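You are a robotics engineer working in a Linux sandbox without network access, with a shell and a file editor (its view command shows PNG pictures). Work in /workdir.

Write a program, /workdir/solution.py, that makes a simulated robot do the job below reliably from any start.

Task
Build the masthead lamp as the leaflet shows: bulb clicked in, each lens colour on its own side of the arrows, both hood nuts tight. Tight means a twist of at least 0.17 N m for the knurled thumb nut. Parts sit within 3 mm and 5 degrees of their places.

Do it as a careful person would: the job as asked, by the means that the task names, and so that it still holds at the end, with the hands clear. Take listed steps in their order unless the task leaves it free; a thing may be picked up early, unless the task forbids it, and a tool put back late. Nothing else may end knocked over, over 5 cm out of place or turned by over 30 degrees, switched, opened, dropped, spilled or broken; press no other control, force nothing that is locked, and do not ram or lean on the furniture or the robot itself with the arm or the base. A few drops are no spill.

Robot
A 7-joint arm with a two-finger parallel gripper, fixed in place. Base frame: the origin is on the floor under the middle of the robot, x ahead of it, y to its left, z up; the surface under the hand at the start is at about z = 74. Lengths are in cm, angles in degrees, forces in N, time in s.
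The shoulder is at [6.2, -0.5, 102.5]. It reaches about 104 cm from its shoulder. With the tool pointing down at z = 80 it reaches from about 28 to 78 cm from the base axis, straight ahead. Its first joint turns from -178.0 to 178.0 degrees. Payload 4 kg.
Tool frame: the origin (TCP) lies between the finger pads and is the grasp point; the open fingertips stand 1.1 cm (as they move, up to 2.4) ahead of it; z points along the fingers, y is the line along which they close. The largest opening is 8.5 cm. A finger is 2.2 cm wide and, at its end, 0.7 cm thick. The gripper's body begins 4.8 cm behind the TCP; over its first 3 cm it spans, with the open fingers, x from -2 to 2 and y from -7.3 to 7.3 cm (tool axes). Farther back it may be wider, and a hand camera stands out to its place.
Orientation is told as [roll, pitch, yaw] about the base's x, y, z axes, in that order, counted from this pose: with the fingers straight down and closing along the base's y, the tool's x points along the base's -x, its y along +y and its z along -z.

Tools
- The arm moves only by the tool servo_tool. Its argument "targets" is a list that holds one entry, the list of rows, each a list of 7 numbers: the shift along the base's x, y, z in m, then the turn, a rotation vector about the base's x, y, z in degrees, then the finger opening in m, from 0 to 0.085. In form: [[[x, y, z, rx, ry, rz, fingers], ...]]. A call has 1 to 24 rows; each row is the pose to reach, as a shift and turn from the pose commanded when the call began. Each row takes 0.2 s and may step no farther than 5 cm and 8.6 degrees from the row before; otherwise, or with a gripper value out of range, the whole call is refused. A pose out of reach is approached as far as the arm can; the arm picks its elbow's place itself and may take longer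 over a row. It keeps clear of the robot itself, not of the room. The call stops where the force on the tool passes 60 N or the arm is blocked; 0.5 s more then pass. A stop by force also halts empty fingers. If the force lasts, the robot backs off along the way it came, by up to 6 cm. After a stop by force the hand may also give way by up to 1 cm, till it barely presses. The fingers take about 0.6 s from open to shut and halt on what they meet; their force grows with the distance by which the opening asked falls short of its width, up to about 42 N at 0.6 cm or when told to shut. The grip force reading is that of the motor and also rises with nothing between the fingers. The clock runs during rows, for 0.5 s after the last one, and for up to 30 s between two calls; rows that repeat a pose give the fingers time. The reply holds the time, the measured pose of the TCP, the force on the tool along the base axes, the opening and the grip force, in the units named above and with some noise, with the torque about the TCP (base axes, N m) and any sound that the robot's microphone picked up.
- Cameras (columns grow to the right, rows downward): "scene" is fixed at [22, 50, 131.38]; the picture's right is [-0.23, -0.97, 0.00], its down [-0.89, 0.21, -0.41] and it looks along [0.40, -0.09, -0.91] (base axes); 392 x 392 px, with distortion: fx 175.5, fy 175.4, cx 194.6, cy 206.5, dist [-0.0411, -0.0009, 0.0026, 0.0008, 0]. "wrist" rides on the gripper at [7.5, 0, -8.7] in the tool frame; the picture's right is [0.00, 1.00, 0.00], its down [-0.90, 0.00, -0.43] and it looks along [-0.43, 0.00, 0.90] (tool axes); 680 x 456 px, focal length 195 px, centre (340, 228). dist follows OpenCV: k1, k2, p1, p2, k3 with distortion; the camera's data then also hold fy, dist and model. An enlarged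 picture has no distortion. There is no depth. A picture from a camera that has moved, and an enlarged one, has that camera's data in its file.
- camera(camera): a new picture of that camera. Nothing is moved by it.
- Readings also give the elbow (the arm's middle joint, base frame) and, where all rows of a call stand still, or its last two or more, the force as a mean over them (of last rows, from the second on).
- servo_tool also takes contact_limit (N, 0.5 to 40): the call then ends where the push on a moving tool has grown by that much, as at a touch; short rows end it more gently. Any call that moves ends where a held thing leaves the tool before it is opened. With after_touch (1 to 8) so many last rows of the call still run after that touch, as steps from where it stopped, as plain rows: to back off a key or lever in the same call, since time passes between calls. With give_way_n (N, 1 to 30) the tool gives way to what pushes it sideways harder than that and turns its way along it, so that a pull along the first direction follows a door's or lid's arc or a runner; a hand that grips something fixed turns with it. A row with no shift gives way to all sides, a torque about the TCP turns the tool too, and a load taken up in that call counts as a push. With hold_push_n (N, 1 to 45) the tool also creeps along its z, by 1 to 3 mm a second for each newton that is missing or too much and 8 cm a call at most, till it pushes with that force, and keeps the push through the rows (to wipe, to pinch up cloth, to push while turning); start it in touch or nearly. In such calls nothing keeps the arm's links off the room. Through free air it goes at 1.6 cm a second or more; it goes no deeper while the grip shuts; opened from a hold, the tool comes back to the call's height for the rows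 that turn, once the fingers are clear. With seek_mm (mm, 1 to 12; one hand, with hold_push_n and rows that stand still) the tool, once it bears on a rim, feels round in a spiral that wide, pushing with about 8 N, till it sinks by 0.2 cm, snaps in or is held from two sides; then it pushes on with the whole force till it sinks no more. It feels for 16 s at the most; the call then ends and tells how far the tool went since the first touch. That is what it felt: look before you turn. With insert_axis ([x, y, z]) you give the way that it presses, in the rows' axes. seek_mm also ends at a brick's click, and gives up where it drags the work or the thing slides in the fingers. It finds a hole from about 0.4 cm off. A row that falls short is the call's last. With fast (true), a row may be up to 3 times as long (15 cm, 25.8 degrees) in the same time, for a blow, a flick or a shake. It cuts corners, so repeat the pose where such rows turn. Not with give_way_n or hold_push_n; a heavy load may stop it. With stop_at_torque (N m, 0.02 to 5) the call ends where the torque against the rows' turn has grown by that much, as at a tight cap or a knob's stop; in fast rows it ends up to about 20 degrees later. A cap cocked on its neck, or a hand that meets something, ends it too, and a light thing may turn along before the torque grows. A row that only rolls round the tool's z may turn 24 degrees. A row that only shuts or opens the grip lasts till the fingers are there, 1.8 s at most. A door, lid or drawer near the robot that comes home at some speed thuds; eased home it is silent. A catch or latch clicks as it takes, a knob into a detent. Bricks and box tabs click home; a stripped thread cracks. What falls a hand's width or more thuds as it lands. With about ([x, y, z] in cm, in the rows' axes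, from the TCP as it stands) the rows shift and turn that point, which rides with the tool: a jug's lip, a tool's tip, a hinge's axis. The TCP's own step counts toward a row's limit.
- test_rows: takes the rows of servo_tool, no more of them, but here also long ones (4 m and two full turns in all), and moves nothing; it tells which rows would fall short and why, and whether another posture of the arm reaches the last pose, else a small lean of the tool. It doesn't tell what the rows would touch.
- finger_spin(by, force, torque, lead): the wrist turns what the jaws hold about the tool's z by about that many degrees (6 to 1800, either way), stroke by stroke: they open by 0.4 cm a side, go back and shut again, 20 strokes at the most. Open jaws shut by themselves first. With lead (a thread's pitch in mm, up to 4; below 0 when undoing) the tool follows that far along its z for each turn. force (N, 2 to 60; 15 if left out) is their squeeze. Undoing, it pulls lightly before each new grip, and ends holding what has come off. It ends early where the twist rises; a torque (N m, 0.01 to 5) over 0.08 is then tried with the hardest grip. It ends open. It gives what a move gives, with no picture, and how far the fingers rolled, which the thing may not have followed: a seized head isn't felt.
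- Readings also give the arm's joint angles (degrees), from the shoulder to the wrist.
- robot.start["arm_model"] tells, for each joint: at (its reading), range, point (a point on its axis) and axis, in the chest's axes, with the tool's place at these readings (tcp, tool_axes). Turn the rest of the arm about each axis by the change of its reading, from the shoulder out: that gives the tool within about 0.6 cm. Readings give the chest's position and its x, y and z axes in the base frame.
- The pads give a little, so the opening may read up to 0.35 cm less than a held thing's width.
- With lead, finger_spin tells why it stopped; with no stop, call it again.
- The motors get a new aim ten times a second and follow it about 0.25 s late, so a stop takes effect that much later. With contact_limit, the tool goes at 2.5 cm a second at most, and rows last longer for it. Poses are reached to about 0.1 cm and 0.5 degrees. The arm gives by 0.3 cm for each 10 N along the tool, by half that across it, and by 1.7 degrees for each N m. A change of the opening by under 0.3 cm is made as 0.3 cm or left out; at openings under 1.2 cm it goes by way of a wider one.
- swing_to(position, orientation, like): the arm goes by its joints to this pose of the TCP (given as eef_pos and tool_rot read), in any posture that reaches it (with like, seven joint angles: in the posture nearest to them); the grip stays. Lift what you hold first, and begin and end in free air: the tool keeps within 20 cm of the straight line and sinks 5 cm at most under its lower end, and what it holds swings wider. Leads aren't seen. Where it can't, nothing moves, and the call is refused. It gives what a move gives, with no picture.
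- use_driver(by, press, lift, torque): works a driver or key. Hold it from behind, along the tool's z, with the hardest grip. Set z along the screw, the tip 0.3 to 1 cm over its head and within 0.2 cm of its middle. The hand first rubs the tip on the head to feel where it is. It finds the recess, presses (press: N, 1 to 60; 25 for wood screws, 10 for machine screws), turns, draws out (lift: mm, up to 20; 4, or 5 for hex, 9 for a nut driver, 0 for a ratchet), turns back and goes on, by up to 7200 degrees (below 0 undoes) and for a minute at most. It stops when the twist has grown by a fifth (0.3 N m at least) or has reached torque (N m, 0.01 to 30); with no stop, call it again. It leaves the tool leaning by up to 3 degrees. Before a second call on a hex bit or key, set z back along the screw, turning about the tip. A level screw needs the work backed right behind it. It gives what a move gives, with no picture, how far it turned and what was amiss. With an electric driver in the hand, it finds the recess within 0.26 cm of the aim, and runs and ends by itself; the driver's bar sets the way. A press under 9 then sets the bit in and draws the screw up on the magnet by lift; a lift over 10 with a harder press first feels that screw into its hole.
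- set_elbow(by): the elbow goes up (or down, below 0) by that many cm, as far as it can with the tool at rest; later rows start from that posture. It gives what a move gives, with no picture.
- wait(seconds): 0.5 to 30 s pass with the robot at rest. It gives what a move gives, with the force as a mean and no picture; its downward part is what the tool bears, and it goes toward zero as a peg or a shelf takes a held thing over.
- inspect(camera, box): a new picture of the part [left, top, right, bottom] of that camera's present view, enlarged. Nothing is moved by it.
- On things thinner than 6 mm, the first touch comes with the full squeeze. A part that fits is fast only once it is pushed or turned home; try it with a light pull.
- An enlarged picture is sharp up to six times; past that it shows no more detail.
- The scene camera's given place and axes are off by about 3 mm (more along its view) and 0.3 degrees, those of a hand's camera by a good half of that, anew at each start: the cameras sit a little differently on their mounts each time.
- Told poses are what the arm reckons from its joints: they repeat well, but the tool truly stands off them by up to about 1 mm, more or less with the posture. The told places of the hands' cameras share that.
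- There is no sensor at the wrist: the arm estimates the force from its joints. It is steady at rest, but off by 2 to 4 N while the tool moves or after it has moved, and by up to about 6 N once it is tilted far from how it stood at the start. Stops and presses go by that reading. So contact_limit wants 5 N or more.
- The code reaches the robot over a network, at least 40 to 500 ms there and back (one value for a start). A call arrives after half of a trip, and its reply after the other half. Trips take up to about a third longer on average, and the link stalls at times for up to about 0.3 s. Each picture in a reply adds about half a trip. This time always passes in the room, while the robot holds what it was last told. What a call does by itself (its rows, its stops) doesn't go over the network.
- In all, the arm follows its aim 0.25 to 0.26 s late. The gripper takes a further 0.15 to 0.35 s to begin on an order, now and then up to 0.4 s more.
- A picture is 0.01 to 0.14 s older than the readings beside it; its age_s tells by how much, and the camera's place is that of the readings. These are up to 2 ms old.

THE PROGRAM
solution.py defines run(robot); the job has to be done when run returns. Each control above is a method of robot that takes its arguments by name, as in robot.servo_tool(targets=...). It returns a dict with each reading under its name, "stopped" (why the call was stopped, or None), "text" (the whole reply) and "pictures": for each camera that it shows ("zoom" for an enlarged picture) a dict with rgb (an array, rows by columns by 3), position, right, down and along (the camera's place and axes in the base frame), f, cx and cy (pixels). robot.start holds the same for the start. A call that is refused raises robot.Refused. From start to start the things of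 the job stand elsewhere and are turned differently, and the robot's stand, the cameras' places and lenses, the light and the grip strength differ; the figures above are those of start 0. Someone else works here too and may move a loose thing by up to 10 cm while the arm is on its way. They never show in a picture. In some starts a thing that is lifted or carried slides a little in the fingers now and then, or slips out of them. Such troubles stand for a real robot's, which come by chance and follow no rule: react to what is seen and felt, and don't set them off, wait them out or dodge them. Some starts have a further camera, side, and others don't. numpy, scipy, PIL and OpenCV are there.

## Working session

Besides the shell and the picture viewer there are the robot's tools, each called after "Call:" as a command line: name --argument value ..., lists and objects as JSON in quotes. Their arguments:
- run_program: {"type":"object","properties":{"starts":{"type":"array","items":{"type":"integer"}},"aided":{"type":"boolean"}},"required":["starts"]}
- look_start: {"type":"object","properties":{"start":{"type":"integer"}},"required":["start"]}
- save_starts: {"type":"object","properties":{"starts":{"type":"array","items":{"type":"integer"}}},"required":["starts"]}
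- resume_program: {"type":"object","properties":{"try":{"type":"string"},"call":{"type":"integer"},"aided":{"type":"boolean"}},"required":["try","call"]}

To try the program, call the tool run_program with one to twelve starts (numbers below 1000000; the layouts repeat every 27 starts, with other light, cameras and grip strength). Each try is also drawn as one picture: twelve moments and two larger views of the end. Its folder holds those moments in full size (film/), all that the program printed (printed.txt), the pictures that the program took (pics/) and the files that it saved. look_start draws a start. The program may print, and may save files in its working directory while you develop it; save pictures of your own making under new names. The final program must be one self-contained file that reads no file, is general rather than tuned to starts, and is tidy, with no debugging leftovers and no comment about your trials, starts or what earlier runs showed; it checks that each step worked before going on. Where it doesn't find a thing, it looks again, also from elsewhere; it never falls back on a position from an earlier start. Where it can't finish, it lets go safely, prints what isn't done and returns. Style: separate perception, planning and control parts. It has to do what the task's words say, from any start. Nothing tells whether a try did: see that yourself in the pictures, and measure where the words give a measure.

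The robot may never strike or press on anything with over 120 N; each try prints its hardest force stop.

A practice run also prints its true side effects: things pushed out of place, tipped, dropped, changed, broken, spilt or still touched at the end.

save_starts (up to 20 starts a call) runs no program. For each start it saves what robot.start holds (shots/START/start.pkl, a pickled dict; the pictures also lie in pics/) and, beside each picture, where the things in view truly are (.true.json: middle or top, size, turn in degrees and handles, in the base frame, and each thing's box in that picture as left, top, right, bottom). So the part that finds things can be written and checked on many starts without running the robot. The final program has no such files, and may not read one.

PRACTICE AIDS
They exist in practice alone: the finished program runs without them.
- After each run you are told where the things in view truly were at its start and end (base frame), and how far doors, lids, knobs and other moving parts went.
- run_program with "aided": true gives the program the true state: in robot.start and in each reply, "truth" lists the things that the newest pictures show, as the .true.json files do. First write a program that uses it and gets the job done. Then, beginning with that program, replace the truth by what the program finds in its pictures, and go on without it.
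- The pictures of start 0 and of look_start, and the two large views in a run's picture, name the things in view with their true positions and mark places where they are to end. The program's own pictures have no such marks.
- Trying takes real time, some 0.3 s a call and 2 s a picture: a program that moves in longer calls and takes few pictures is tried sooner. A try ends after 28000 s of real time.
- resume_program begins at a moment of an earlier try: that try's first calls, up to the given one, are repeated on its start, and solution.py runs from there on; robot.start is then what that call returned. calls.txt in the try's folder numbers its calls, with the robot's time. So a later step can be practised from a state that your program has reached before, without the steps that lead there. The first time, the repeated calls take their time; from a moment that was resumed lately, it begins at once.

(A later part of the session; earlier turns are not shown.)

```bash
cd /workdir && mkdir -p v && cat > /tmp/mont.py <<'E'
import pickle, json, glob, numpy as np, os, cv2
ims=[];sc=[]
for s in range(27):
    d=pickle.load(open(f'shots/{s}/start.pkl','rb'))
    P=d['pictures']
    print(s,[ (k, np.round(p['position']).tolist(), p['f'], p['rgb'].shape[:2], 'dist' in p) for k,p in P.items()])
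    im=P['wrist']['rgb'][:,:,::-1].copy()
    cv2.putText(im,str(s),(10,440),0,1,(0,255,255),2)
    ims.append(im)
    im=cv2.resize(P['scene']['rgb'][:,:,::-1],(392,392))
    cv2.putText(im,str(s),(10,380),0,1,(0,255,255),2)
    sc.append(im)
for k in range(3):
    cv2.imwrite(f'v/w{k}.jpg',np.vstack([np.hstack(ims[k*9+i*3:k*9+i*3+3]) for i in range(3)]))
sc+= [sc[0]*0]*3
cv2.imwrite('v/sc.jpg',np.vstack([np.hstack(sc[i*6:i*6+6]) for i in range(5)]))
E
python3 /tmp/mont.py
```

```text
0 [('scene', [22.0, 50.0, 131.0], 175.5, (392, 392), True), ('wrist', [41.0, 25.0, 114.0], 195.1, (456, 680), False)]
1 [('scene', [40.0, -65.0, 131.0], 219.5, (392, 392), True), ('wrist', [18.0, 34.0, 116.0], 195.1, (456, 680), False)]
2 [('scene', [40.0, 50.0, 147.0], 184.9, (392, 392), True), ('wrist', [-4.0, 37.0, 116.0], 195.1, (456, 680), False)]
3 [('scene', [22.0, 50.0, 147.0], 186.5, (392, 392), True), ('wrist', [3.0, 36.0, 119.0], 195.1, (456, 680), False), ('side', [416.0, -414.0, 208.0], 320.9, (576, 720), False)]
4 [('scene', [22.0, -65.0, 131.0], 210.4, (392, 392), True), ('wrist', [10.0, 42.0, 110.0], 195.1, (456, 680), False)]
5 [('scene', [22.0, 65.0, 147.0], 211.4, (392, 392), True), ('wrist', [7.0, 44.0, 115.0], 195.1, (456, 680), False)]
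6 [('scene', [22.0, 50.0, 147.0], 186.0, (392, 392), True), ('wrist', [39.0, -14.0, 111.0], 195.1, (456, 680), False), ('side', [18.0, -591.0, 211.0], 298.7, (576, 720), False)]
7 [('scene', [22.0, 65.0, 147.0], 211.1, (392, 392), True), ('wrist', [-4.0, 46.0, 112.0], 195.1, (456, 680), False)]
8 [('scene', [40.0, 65.0, 147.0], 207.6, (392, 392), True), ('wrist', [12.0, 42.0, 114.0], 195.1, (456, 680), False)]
9 [('scene', [40.0, 50.0, 147.0], 204.8, (392, 392), True), ('wrist', [11.0, 33.0, 119.0], 195.1, (456, 680), False)]
10 [('scene', [22.0, 50.0, 147.0], 186.3, (392, 392), True), ('wrist', [35.0, -33.0, 114.0], 195.1, (456, 680), False)]
11 [('scene', [40.0, 50.0, 131.0], 175.2, (392, 392), True), ('wrist', [30.0, 27.0, 119.0], 195.1, (456, 680), False)]
12 [('scene', [5.0, 50.0, 147.0], 210.6, (392, 392), True), ('wrist', [40.0, 25.0, 111.0], 195.1, (456, 680), False), ('side', [439.0, -386.0, 208.0], 291.5, (576, 720), False)]
13 [('scene', [5.0, 65.0, 131.0], 203.9, (392, 392), True), ('wrist', [38.0, 2.0, 116.0], 195.1, (456, 680), False)]
14 [('scene', [506.0, -419.0, 213.0], 267.3, (392, 392), True), ('wrist', [29.0, 27.0, 112.0], 195.1, (456, 680), False), ('side', [-197.0, -25.0, 208.0], 791.3, (576, 720), False)]
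15 [('scene', [22.0, 65.0, 147.0], 203.0, (392, 392), True), ('wrist', [-5.0, 38.0, 119.0], 195.1, (456, 680), False)]
16 [('scene', [40.0, 65.0, 131.0], 197.9, (392, 392), True), ('wrist', [38.0, -1.0, 116.0], 195.1, (456, 680), False)]
17 [('scene', [40.0, -65.0, 131.0], 195.5, (392, 392), True), ('wrist', [21.0, 33.0, 116.0], 195.1, (456, 680), False), ('side', [406.0, -436.0, 211.0], 371.0, (576, 720), False)]
18 [('scene', [40.0, 50.0, 147.0], 203.3, (392, 392), True), ('wrist', [-2.0, 37.0, 118.0], 195.1, (456, 680), False)]
19 [('scene', [22.0, 65.0, 147.0], 199.9, (392, 392), True), ('wrist', [10.0, 42.0, 112.0], 195.1, (456, 680), False), ('side', [405.0, -415.0, 216.0], 319.2, (576, 720), False)]
20 [('scene', [5.0, 65.0, 147.0], 194.0, (392, 392), True), ('wrist', [38.0, -2.0, 115.0], 195.1, (456, 680), False), ('side', [419.0, -422.0, 213.0], 313.8, (576, 720), False)]
21 [('scene', [40.0, -65.0, 147.0], 204.7, (392, 392), True), ('wrist', [38.0, 29.0, 111.0], 195.1, (456, 680), False)]
22 [('scene', [22.0, -50.0, 131.0], 230.6, (392, 392), True), ('wrist', [38.0, 29.0, 111.0], 195.1, (456, 680), False)]
23 [('scene', [22.0, 50.0, 131.0], 175.5, (392, 392), True), ('wrist', [39.0, 9.0, 110.0], 195.1, (456, 680), False)]
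24 [('scene', [-133.0, 27.0, 208.0], 520.9, (392, 392), True), ('wrist', [27.0, 30.0, 110.0], 195.1, (456, 680), False), ('side', [492.0, -340.0, 213.0], 372.6, (576, 720), False)]
25 [('scene', [5.0, 50.0, 131.0], 222.4, (392, 392), True), ('wrist', [36.0, 1.0, 116.0], 195.1, (456, 680), False)]
26 [('scene', [40.0, 65.0, 131.0], 195.9, (392, 392), True), ('wrist', [-8.0, 38.0, 119.0], 195.1, (456, 680), False)]
```

View /workdir/v/w0.jpg

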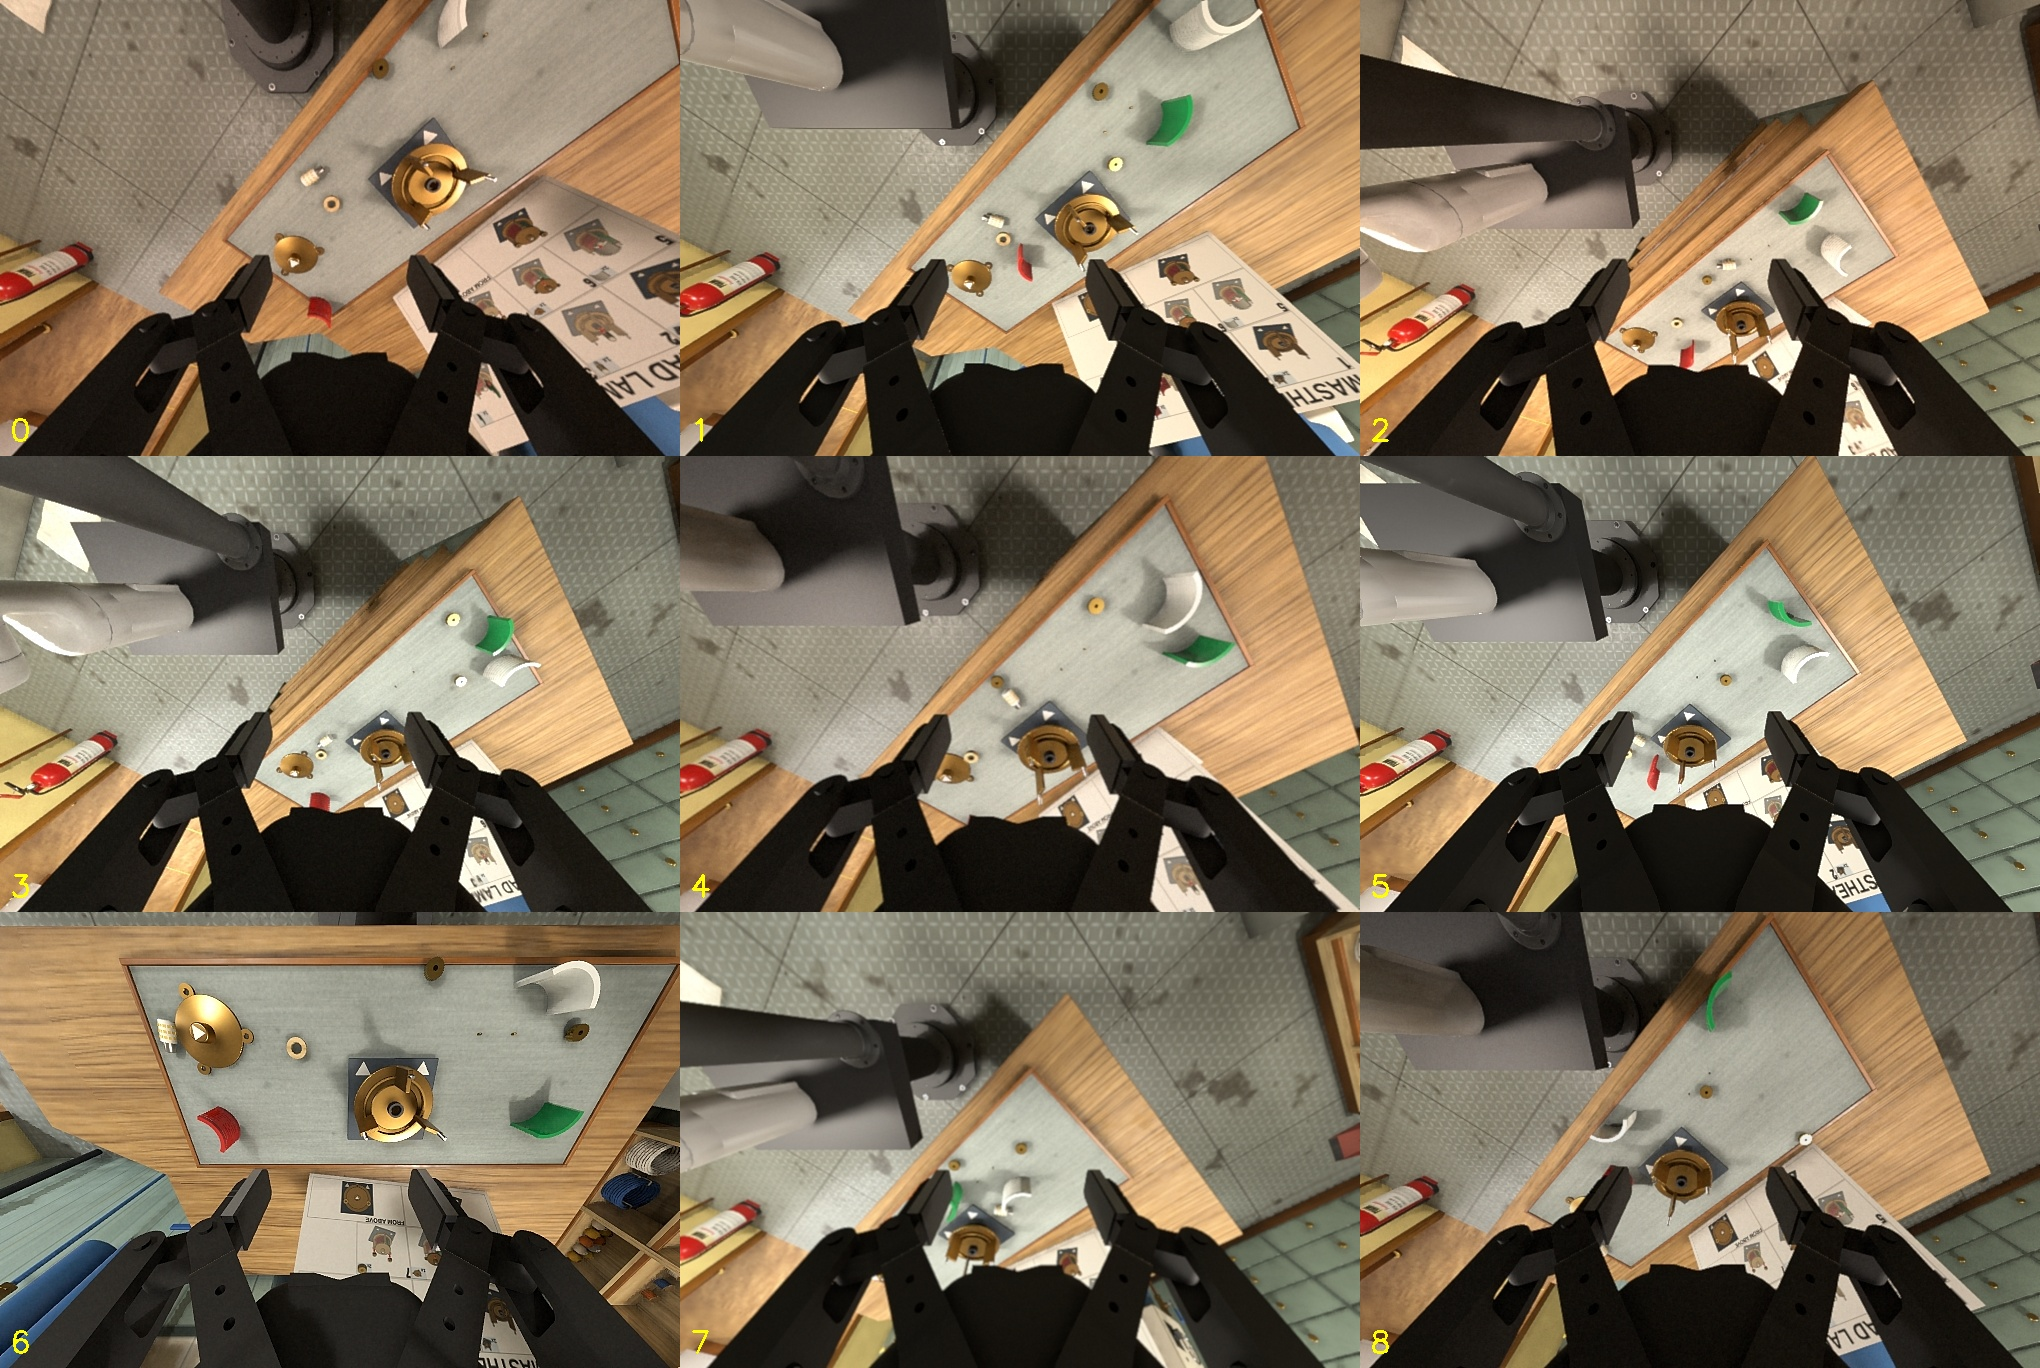

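View /workdir/v/sc.jpg

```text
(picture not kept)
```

```bash
cd /workdir && cat > lib0.py <<'E'
import numpy as np, cv2, pickle
from scipy.spatial.transform import Rotation as Rot
R0=np.diag([-1.,1.,-1.])
def rot_of(rpy): return Rot.from_euler('xyz',rpy,degrees=True).as_matrix()@R0
def rpy_of(R): return Rot.from_matrix(R@R0.T).as_euler('xyz',degrees=True)
def Rz(a): return Rot.from_euler('z',a,degrees=True).as_matrix()
def Ry(a): return Rot.from_euler('y',a,degrees=True).as_matrix()
def Rx(a): return Rot.from_euler('x',a,degrees=True).as_matrix()
def down(yaw,pitch=0): return Rz(yaw)@Ry(pitch)@R0
class Arm:
    def __init__(s,robot):
        s.r=robot; s.last=robot.start
        s.p=np.array(s.last['eef_pos'],float); s.R=rot_of(s.last['tool_rot']); s.g=min(8.5,s.last['grip_width']); s.n=0
    def sync(s):
        s.p=np.array(s.last['eef_pos'],float); s.R=rot_of(s.last['tool_rot'])
    def move(s,p=None,R=None,g=None,step=4.0,astep=8.0,hold=0,**kw):
        p=s.p.copy() if p is None else np.array(p,float); R=s.R if R is None else R
        g=s.g if g is None else g
        while True:
            d=p-s.p; rv=Rot.from_matrix(R@s.R.T).as_rotvec(degrees=True)
            n=max(1,int(np.ceil(max(np.linalg.norm(d)/step,np.linalg.norm(rv)/astep))))
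            m=min(n,24-hold)
            rows=[[*(d*(i+1)/n/100),*(rv*(i+1)/n),g/100] for i in range(m)]
            if m==n: rows+= [rows[-1]]*hold
            s.last=s.r.servo_tool(targets=[[[float(v) for v in r] for r in rows]],**kw); s.g=g
            if s.last['stopped']:
                print('STOP',s.last['text']); s.sync(); return s.last
            s.p=s.p+d*m/n; s.R=Rot.from_rotvec(rv*m/n,degrees=True).as_matrix()@s.R
            if m==n: return s.last
    def save(s,name,pic):
        pickle.dump(dict(pic=pic,p=s.last['eef_pos'],rot=s.last['tool_rot']),open(name+'.pkl','wb'))
        cv2.imwrite(name+'.png',pic['rgb'][:,:,::-1])
    def shot(s,name):
        r=s.r.camera(camera='wrist'); s.save(name,r['pictures']['wrist']); s.cam=r['pictures']['wrist']; return s.cam
    def zoom(s,name,P,half,camera='wrist'):
        c=s.r.camera(camera=camera)['pictures'][camera]
        u,v=proj(c,P); 
        r=s.r.inspect(camera=camera,box=[int(u-half),int(v-half),int(u+half),int(v+half)])
        s.save(name,r['pictures']['zoom']); return r
    def look(s,P,dist,yaw,pitch,off=0):
        R=down(yaw,pitch); a=R@np.array([-0.43,0,0.903])
        a=R@Ry(off)@np.array([-0.43,0,0.903])
        cam=np.array(P)-a*dist
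        return cam-R@np.array([7.5,0,-8.7]),R
def proj(c,P):
    d=np.asarray(P,float)-c['position']; z=d@c['along']
    return c['cx']+c['f']*(d@c['right'])/z, c['cy']+c['f']*(d@c['down'])/z
E
cat lib0.py > solution.py; cat >> solution.py <<'E'
def run(robot):
    a=Arm(robot)
    print(a.move([50,-2,110],down(0))['text'])
    r=a.move([55,-2,100],down(-7,-35)); print(r['text'], list(r.keys()), list(r['pictures'].keys()))
    a.shot('leaf')
    r=a.zoom('leafz',[77,-1,87],130); print(r['text'], {k:(v.shape if k=='rgb' else v) for k,v in r['pictures']['zoom'].items()})
    c=a.cam
    u,v=proj(c,[77,-1,87])
    k=0
    for du in (-90,-30,30,90):
        for dv in (-55,0,55):
            r=robot.inspect(camera='wrist',box=[int(u+du-40),int(v+dv-40),int(u+du+40),int(v+dv+40)]); a.save('leaf%d'%k,r['pictures']['zoom']); k+=1
    a.move([48,-5,105],down(0))
    B=[48.5,-5,80]
    a.move(*a.look(B,24,0,25.5)); a.shot('base_top'); a.zoom('base_topz',B,80); a.zoom('base_topzz',B,25)
    a.move(*a.look(B,24,0,-15)); a.shot('base_a'); a.zoom('base_az',B,80)
    a.move(*a.look(B,24,70,-25)); a.shot('base_b'); a.zoom('base_bz',B,80)
    a.move([48,-5,105],down(0))
    a.move(*a.look(B,24,-70,-25)); a.shot('base_c'); a.zoom('base_cz',B,80)
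    a.move([48,-5,105],down(0))
    for nm,P,h in (('hood',[37.4,-34,77],90),('bulb',[37.8,-41.1,76.3],40),('red',[52.5,-35.1,78.2],60),('ring',[39,-20,75.5],50)):
        p,R=a.look(P,20,-40,0); a.move(p+[0,0,10],R); a.move(p,R); a.shot(nm); a.zoom(nm+'z',P,h)
    a.move([48,-5,105],down(0))
    for nm,P,h in (('nut',[37.4,23.5,76],30),('white',[32,15.8,78.2],70),('green',[51.5,22.6,78.2],60)):
        p,R=a.look(P,20,30,0); a.move(p+[0,0,10],R); a.move(p,R); a.shot(nm); a.zoom(nm+'z',P,h)
E
```

```text
(no output)
```

Call:
run_program --starts '[6]'

```text
start 6: the program ran to its end; ended at 55 s after 74 calls; force stops 0; side effects: none; picture: runs/004_start6/film.png
truly, at the start (base frame, cm): red sector lens middle [52.5, -35.1, 78.2], turned 110.0 degrees; green sector lens middle [51.5, 22.6, 78.2], turned 40.0 degrees; white sector lens middle [32.0, 15.8, 78.2], turned 152.0 degrees; lamp hood middle [37.4, -34.0, 76.8], turned 177.0 degrees; masthead bulb middle [37.8, -41.1, 76.3], turned 78.0 degrees; knurled thumb nut middle [29.5, -0.7, 75.9], turned 73.0 degrees; knurled thumb nut middle [37.4, 23.5, 75.9], turned 54.0 degrees; masthead lamp base middle [48.5, -5.0, 81.1], turned -90.0 degrees; lamp work board middle [45.5, -5.0, 75.1], turned -90.0 degrees; masthead lamp leaflet middle [77.3, -1.2, 87.3], turned -97.0 degrees
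truly, at the end (base frame, cm): red sector lens middle [52.5, -35.1, 78.2], turned 110.0 degrees; green sector lens middle [51.5, 22.6, 78.2], turned 40.0 degrees; white sector lens middle [32.0, 15.8, 78.2], turned 152.0 degrees; lamp hood middle [37.4, -34.0, 76.8], turned 177.0 degrees; knurled thumb nut middle [37.4, 23.5, 75.9], turned 54.0 degrees; masthead lamp base middle [48.5, -5.0, 81.1], turned -90.0 degrees; lamp work board middle [45.5, -5.0, 75.1], turned -90.0 degrees; masthead lamp leaflet middle [77.3, -1.2, 87.3], turned -97.0 degrees
t: 1.5
eef_pos: [49.94, -1.96, 110.03]
tool_rot: [-0.1, -0.1, 0.0]
ft_force: [2.5, -4.6, 0.1]
wrist_torque: [0.57, 0.26, -0.04]
grip_width: 8.53
grip_force: 0.0
joint angles: [28.7, 20.4, 47.2, 77.0, -14.8, 88.7, -163.1]
elbow: [19.59, 6.59, 141.69]
joints allow a turn about the tool's z of: [50.0, -360.0]
chest position: [-0.0, 0.01, 102.49]
chest axes: [[1.0, 0.0001, 0.0], [-0.0001, 1.0, 0.0], [0.0, 0.0, 1.0]]
t: 3.3
eef_pos: [54.97, -1.95, 100.01]
tool_rot: [0.2, -34.8, -6.9]
ft_force: [-1.1, -0.8, 0.2]
wrist_torque: [-0.2, -0.26, 0.23]
grip_width: 8.53
grip_force: 0.2
joint angles: [53.9, 13.2, 64.8, 119.6, -32.7, 22.4, -153.4]
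elbow: [12.7, 7.72, 143.29]
joints allow a turn about the tool's z of: [50.0, -360.0]
chest position: [-0.0, 0.01, 102.49]
chest axes: [[1.0, 0.0, 0.0], [0.0, 1.0, 0.0], [0.0, 0.0, 1.0]] ['stopped', 'text', 't', 'eef_pos', 'tool_rot', 'ft_force', 'wrist_torque', 'grip_width', 'grip_force', 'joint angles', 'elbow', "joints allow a turn about the tool's z of", 'chest position', 'chest axes', 'pictures'] []
1.75 times; it has an f, cx and cy of its own {'position': array([ 43.88,  -0.67, 102.87]), 'right': array([0.1161, 0.9932, 0.0033]), 'down': array([ 0.4909, -0.0603,  0.8691]), 'along': array([ 0.8634, -0.0993, -0.4947]), 'f': 342.1, 'cx': 308.4, 'cy': 205.2, 'age_s': 0.094, 'rgb': (456, 680, 3)}
```

```bash
cd /workdir && ls runs/004_start6 runs/004_start6/* | head -120; cat runs/004_start6/calls.txt | head -30
```

```text
runs/004_start6/base_a.pkl
runs/004_start6/base_a.png
runs/004_start6/base_az.pkl
runs/004_start6/base_az.png
runs/004_start6/base_b.pkl
runs/004_start6/base_b.png
runs/004_start6/base_bz.pkl
runs/004_start6/base_bz.png
runs/004_start6/base_c.pkl
runs/004_start6/base_c.png
runs/004_start6/base_cz.pkl
runs/004_start6/base_cz.png
runs/004_start6/base_top.pkl
runs/004_start6/base_top.png
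runs/004_start6/base_topz.pkl
runs/004_start6/base_topz.png
runs/004_start6/base_topzz.pkl
runs/004_start6/base_topzz.png
runs/004_start6/bulb.pkl
runs/004_start6/bulb.png
runs/004_start6/bulbz.pkl
runs/004_start6/bulbz.png
runs/004_start6/calls.txt
runs/004_start6/film.png
runs/004_start6/green.pkl
runs/004_start6/green.png
runs/004_start6/greenz.pkl
runs/004_start6/greenz.png
runs/004_start6/hood.pkl
runs/004_start6/hood.png
runs/004_start6/hoodz.pkl
runs/004_start6/hoodz.png
runs/004_start6/leaf.pkl
runs/004_start6/leaf.png
runs/004_start6/leaf0.pkl
runs/004_start6/leaf0.png
runs/004_start6/leaf1.pkl
runs/004_start6/leaf1.png
runs/004_start6/leaf10.pkl
runs/004_start6/leaf10.png
runs/004_start6/leaf11.pkl
runs/004_start6/leaf11.png
runs/004_start6/leaf2.pkl
runs/004_start6/leaf2.png
runs/004_start6/leaf3.pkl
runs/004_start6/leaf3.png
runs/004_start6/leaf4.pkl
runs/004_start6/leaf4.png
runs/004_start6/leaf5.pkl
runs/004_start6/leaf5.png
runs/004_start6/leaf6.pkl
runs/004_start6/leaf6.png
runs/004_start6/leaf7.pkl
runs/004_start6/leaf7.png
runs/004_start6/leaf8.pkl
runs/004_start6/leaf8.png
runs/004_start6/leaf9.pkl
runs/004_start6/leaf9.png
runs/004_start6/leafz.pkl
runs/004_start6/leafz.png
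runs/004_start6/nut.pkl
runs/004_start6/nut.png
runs/004_start6/nutz.pkl
runs/004_start6/nutz.png
runs/004_start6/printed.txt
runs/004_start6/red.pkl
runs/004_start6/red.png
runs/004_start6/redz.pkl
runs/004_start6/redz.png
runs/004_start6/ring.pkl
runs/004_start6/ring.png
runs/004_start6/ringz.pkl
runs/004_start6/ringz.png
runs/004_start6/solution.py
runs/004_start6/white.pkl
runs/004_start6/white.png
runs/004_start6/whitez.pkl
runs/004_start6/whitez.png

runs/004_start6:
base_a.pkl
base_a.png
base_az.pkl
base_az.png
base_b.pkl
base_b.png
base_bz.pkl
base_bz.png
base_c.pkl
base_c.png
base_cz.pkl
base_cz.png
base_top.pkl
base_top.png
base_topz.pkl
base_topz.png
base_topzz.pkl
base_topzz.png
bulb.pkl
bulb.png
bulbz.pkl
bulbz.png
calls.txt
film
film.png
green.pkl
green.png
greenz.pkl
greenz.png
hood.pkl
hood.png
hoodz.pkl
hoodz.png
leaf.pkl
leaf.png
leaf0.pkl
leaf0.png
leaf1.pkl
leaf1.png
leaf10.pkl
1 1.5 s servo_tool
2 3.3 s servo_tool
3 3.4 s camera
4 3.6 s camera
5 3.7 s inspect
6 3.8 s inspect
7 4.0 s inspect
8 4.1 s inspect
9 4.2 s inspect
10 4.4 s inspect
11 4.5 s inspect
12 4.7 s inspect
13 4.8 s inspect
14 5.0 s inspect
15 5.1 s inspect
16 5.3 s inspect
17 5.4 s inspect
18 7.1 s servo_tool
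19 9.3 s servo_tool
20 9.3 s camera
21 9.5 s camera
22 9.6 s inspect
23 9.8 s camera
24 9.9 s inspect
25 12.5 s servo_tool
26 12.6 s camera
27 12.7 s camera
28 12.8 s inspect
29 15.3 s servo_tool
30 15.4 s camera
```

View /workdir/runs/004_start6/film.png

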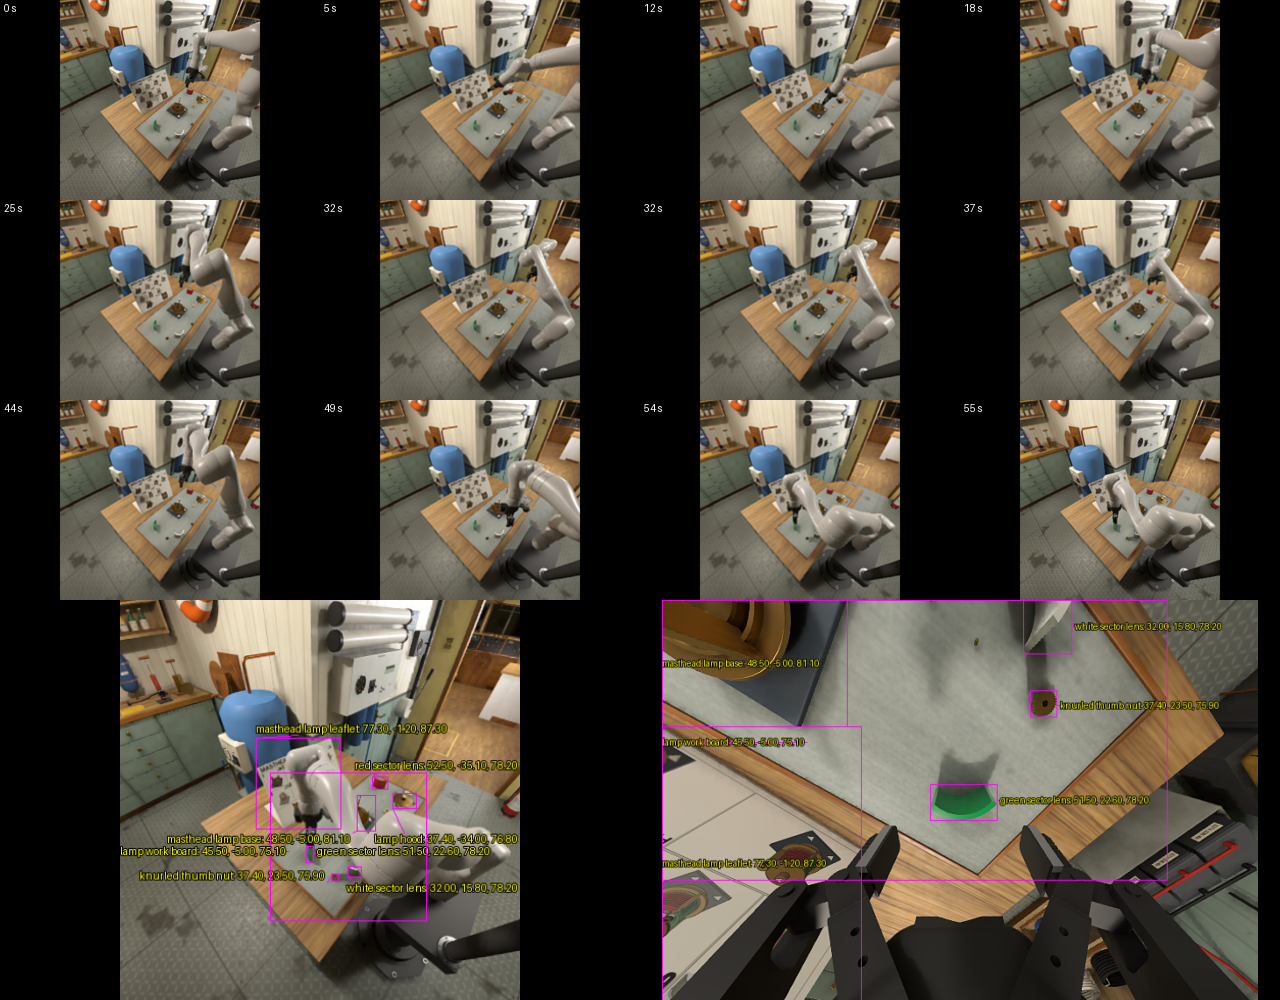

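```bash
cd /workdir && cat > m.py <<'E'
import sys, cv2, numpy as np
# usage: m.py out cols [-r] [-s scale] files...
a=sys.argv[1:]; out=a.pop(0); cols=int(a.pop(0)); rot=False; sc=1
while a[0].startswith('-'):
    f=a.pop(0)
    if f=='-r': rot=True
    if f=='-s': sc=float(a.pop(0))
ims=[]
for f in a:
    im=cv2.imread(f)
    if im is None: continue
    if rot: im=cv2.rotate(im,cv2.ROTATE_180)
    if sc!=1: im=cv2.resize(im,None,fx=sc,fy=sc,interpolation=cv2.INTER_CUBIC if sc>1 else cv2.INTER_AREA)
    cv2.putText(im,'/'.join(f.split('/')[-2:])[-40:],(4,14),0,0.45,(0,255,255),1)
    ims.append(im)
H=max(i.shape[0] for i in ims); W=max(i.shape[1] for i in ims)
rows=(len(ims)+cols-1)//cols
M=np.zeros((rows*H,cols*W,3),np.uint8)
for k,i in enumerate(ims): M[k//cols*H:k//cols*H+i.shape[0],k%cols*W:k%cols*W+i.shape[1]]=i
cv2.imwrite(out,M,[cv2.IMWRITE_JPEG_QUALITY,92])
E
R=runs/004_start6; python3 m.py v/a.jpg 1 -r -s 2 $R/leafz.png; python3 m.py v/b.jpg 3 -r $R/leaf{11,8,5,10,7,4,9,6,3}.png
```

```text
(no output)
```

View /workdir/v/a.jpg

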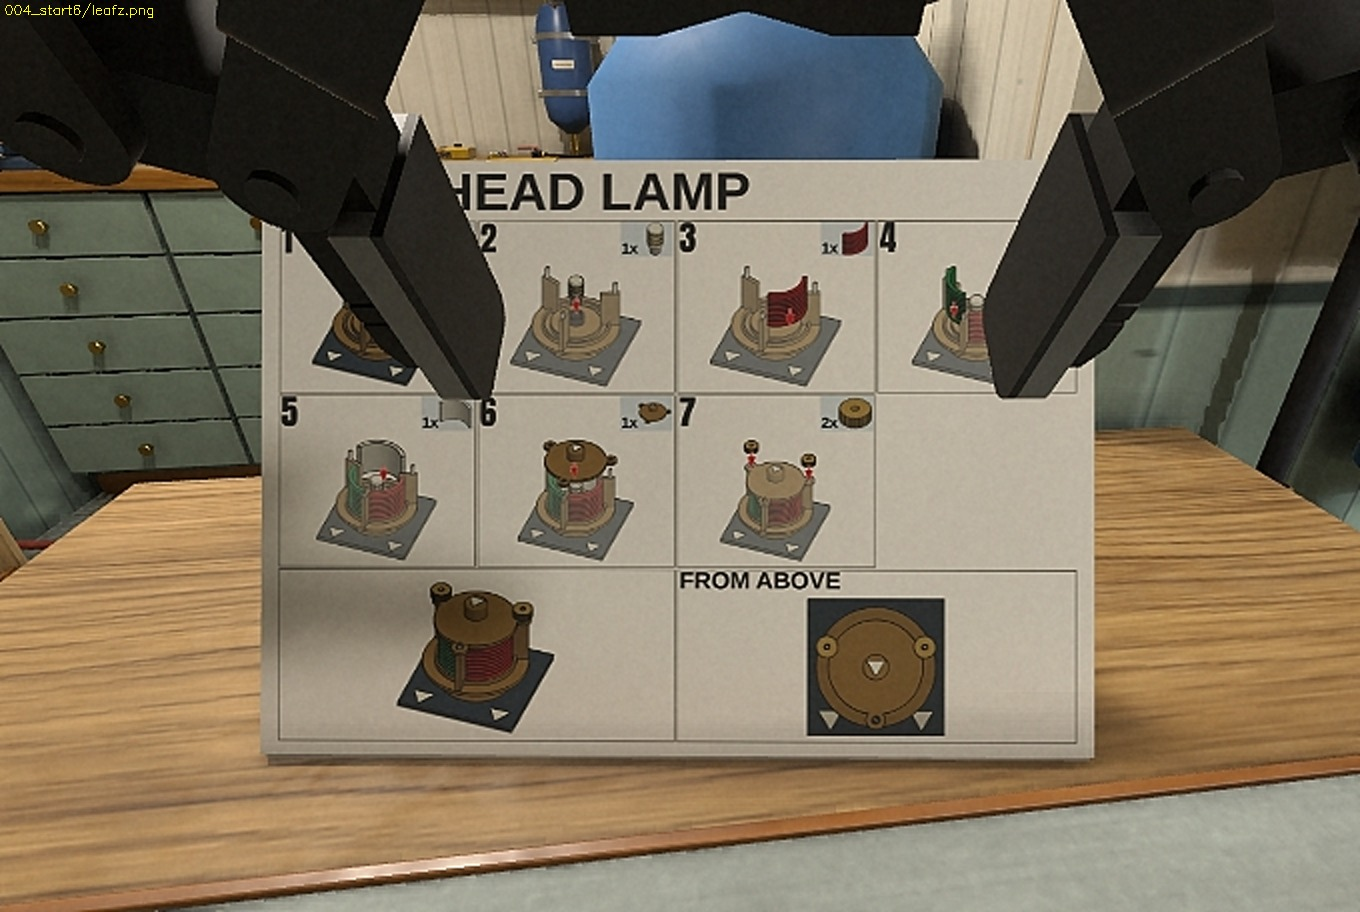

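View /workdir/v/b.jpg

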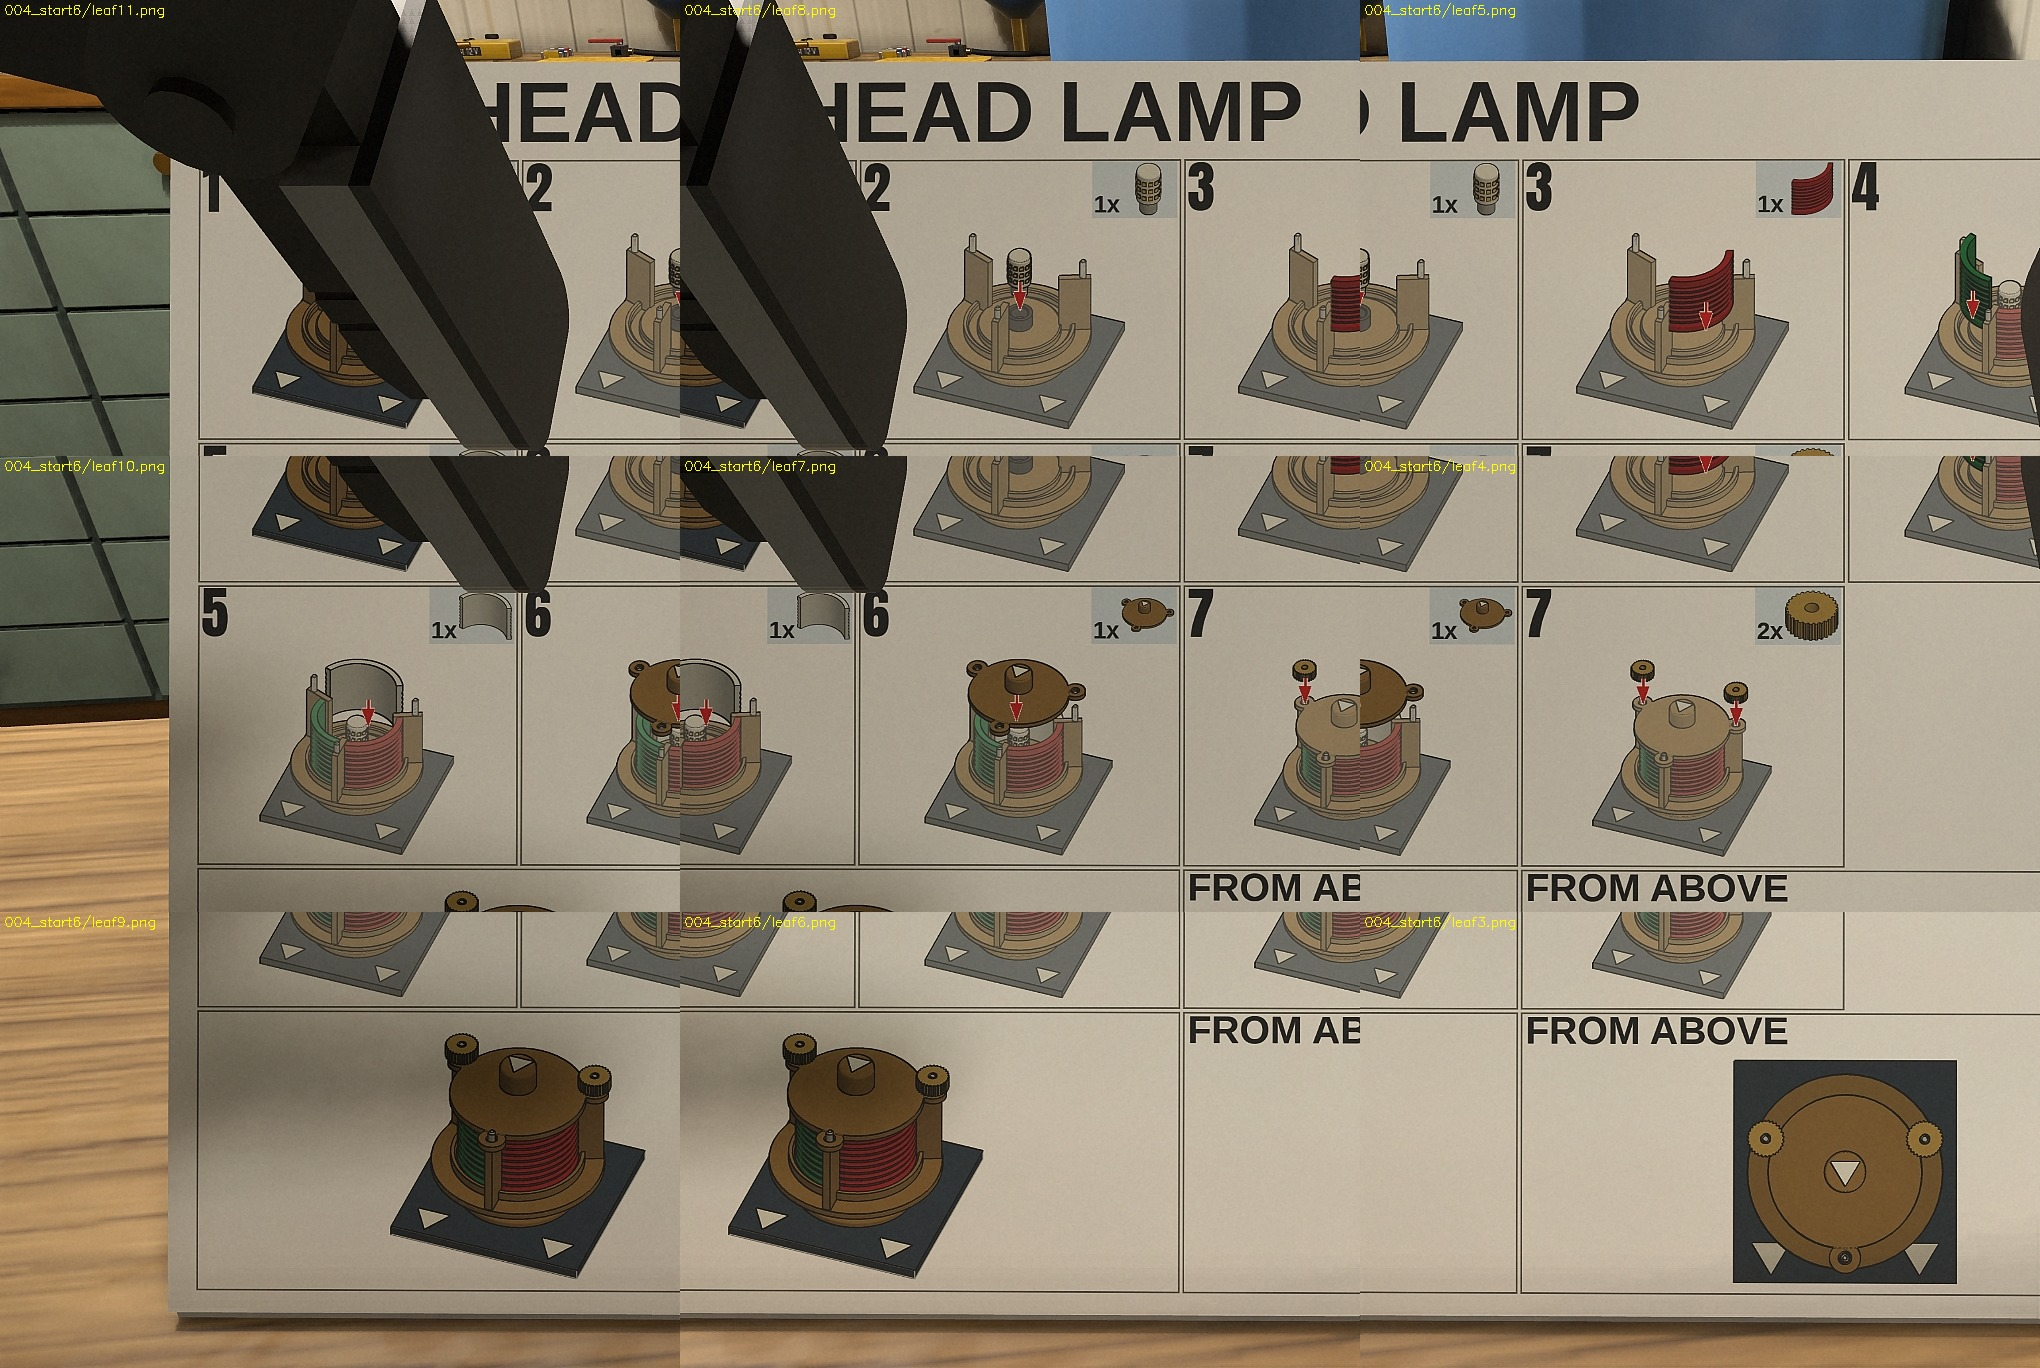

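```bash
cd /workdir && R=runs/004_start6; python3 m.py v/a.jpg 3 $R/base_{topz,topzz,az,bz,cz}.png $R/ringz.png; python3 m.py v/b.jpg 3 $R/{hood,bulb,red,nut,white,green}z.png
```

```text
(no output)
```

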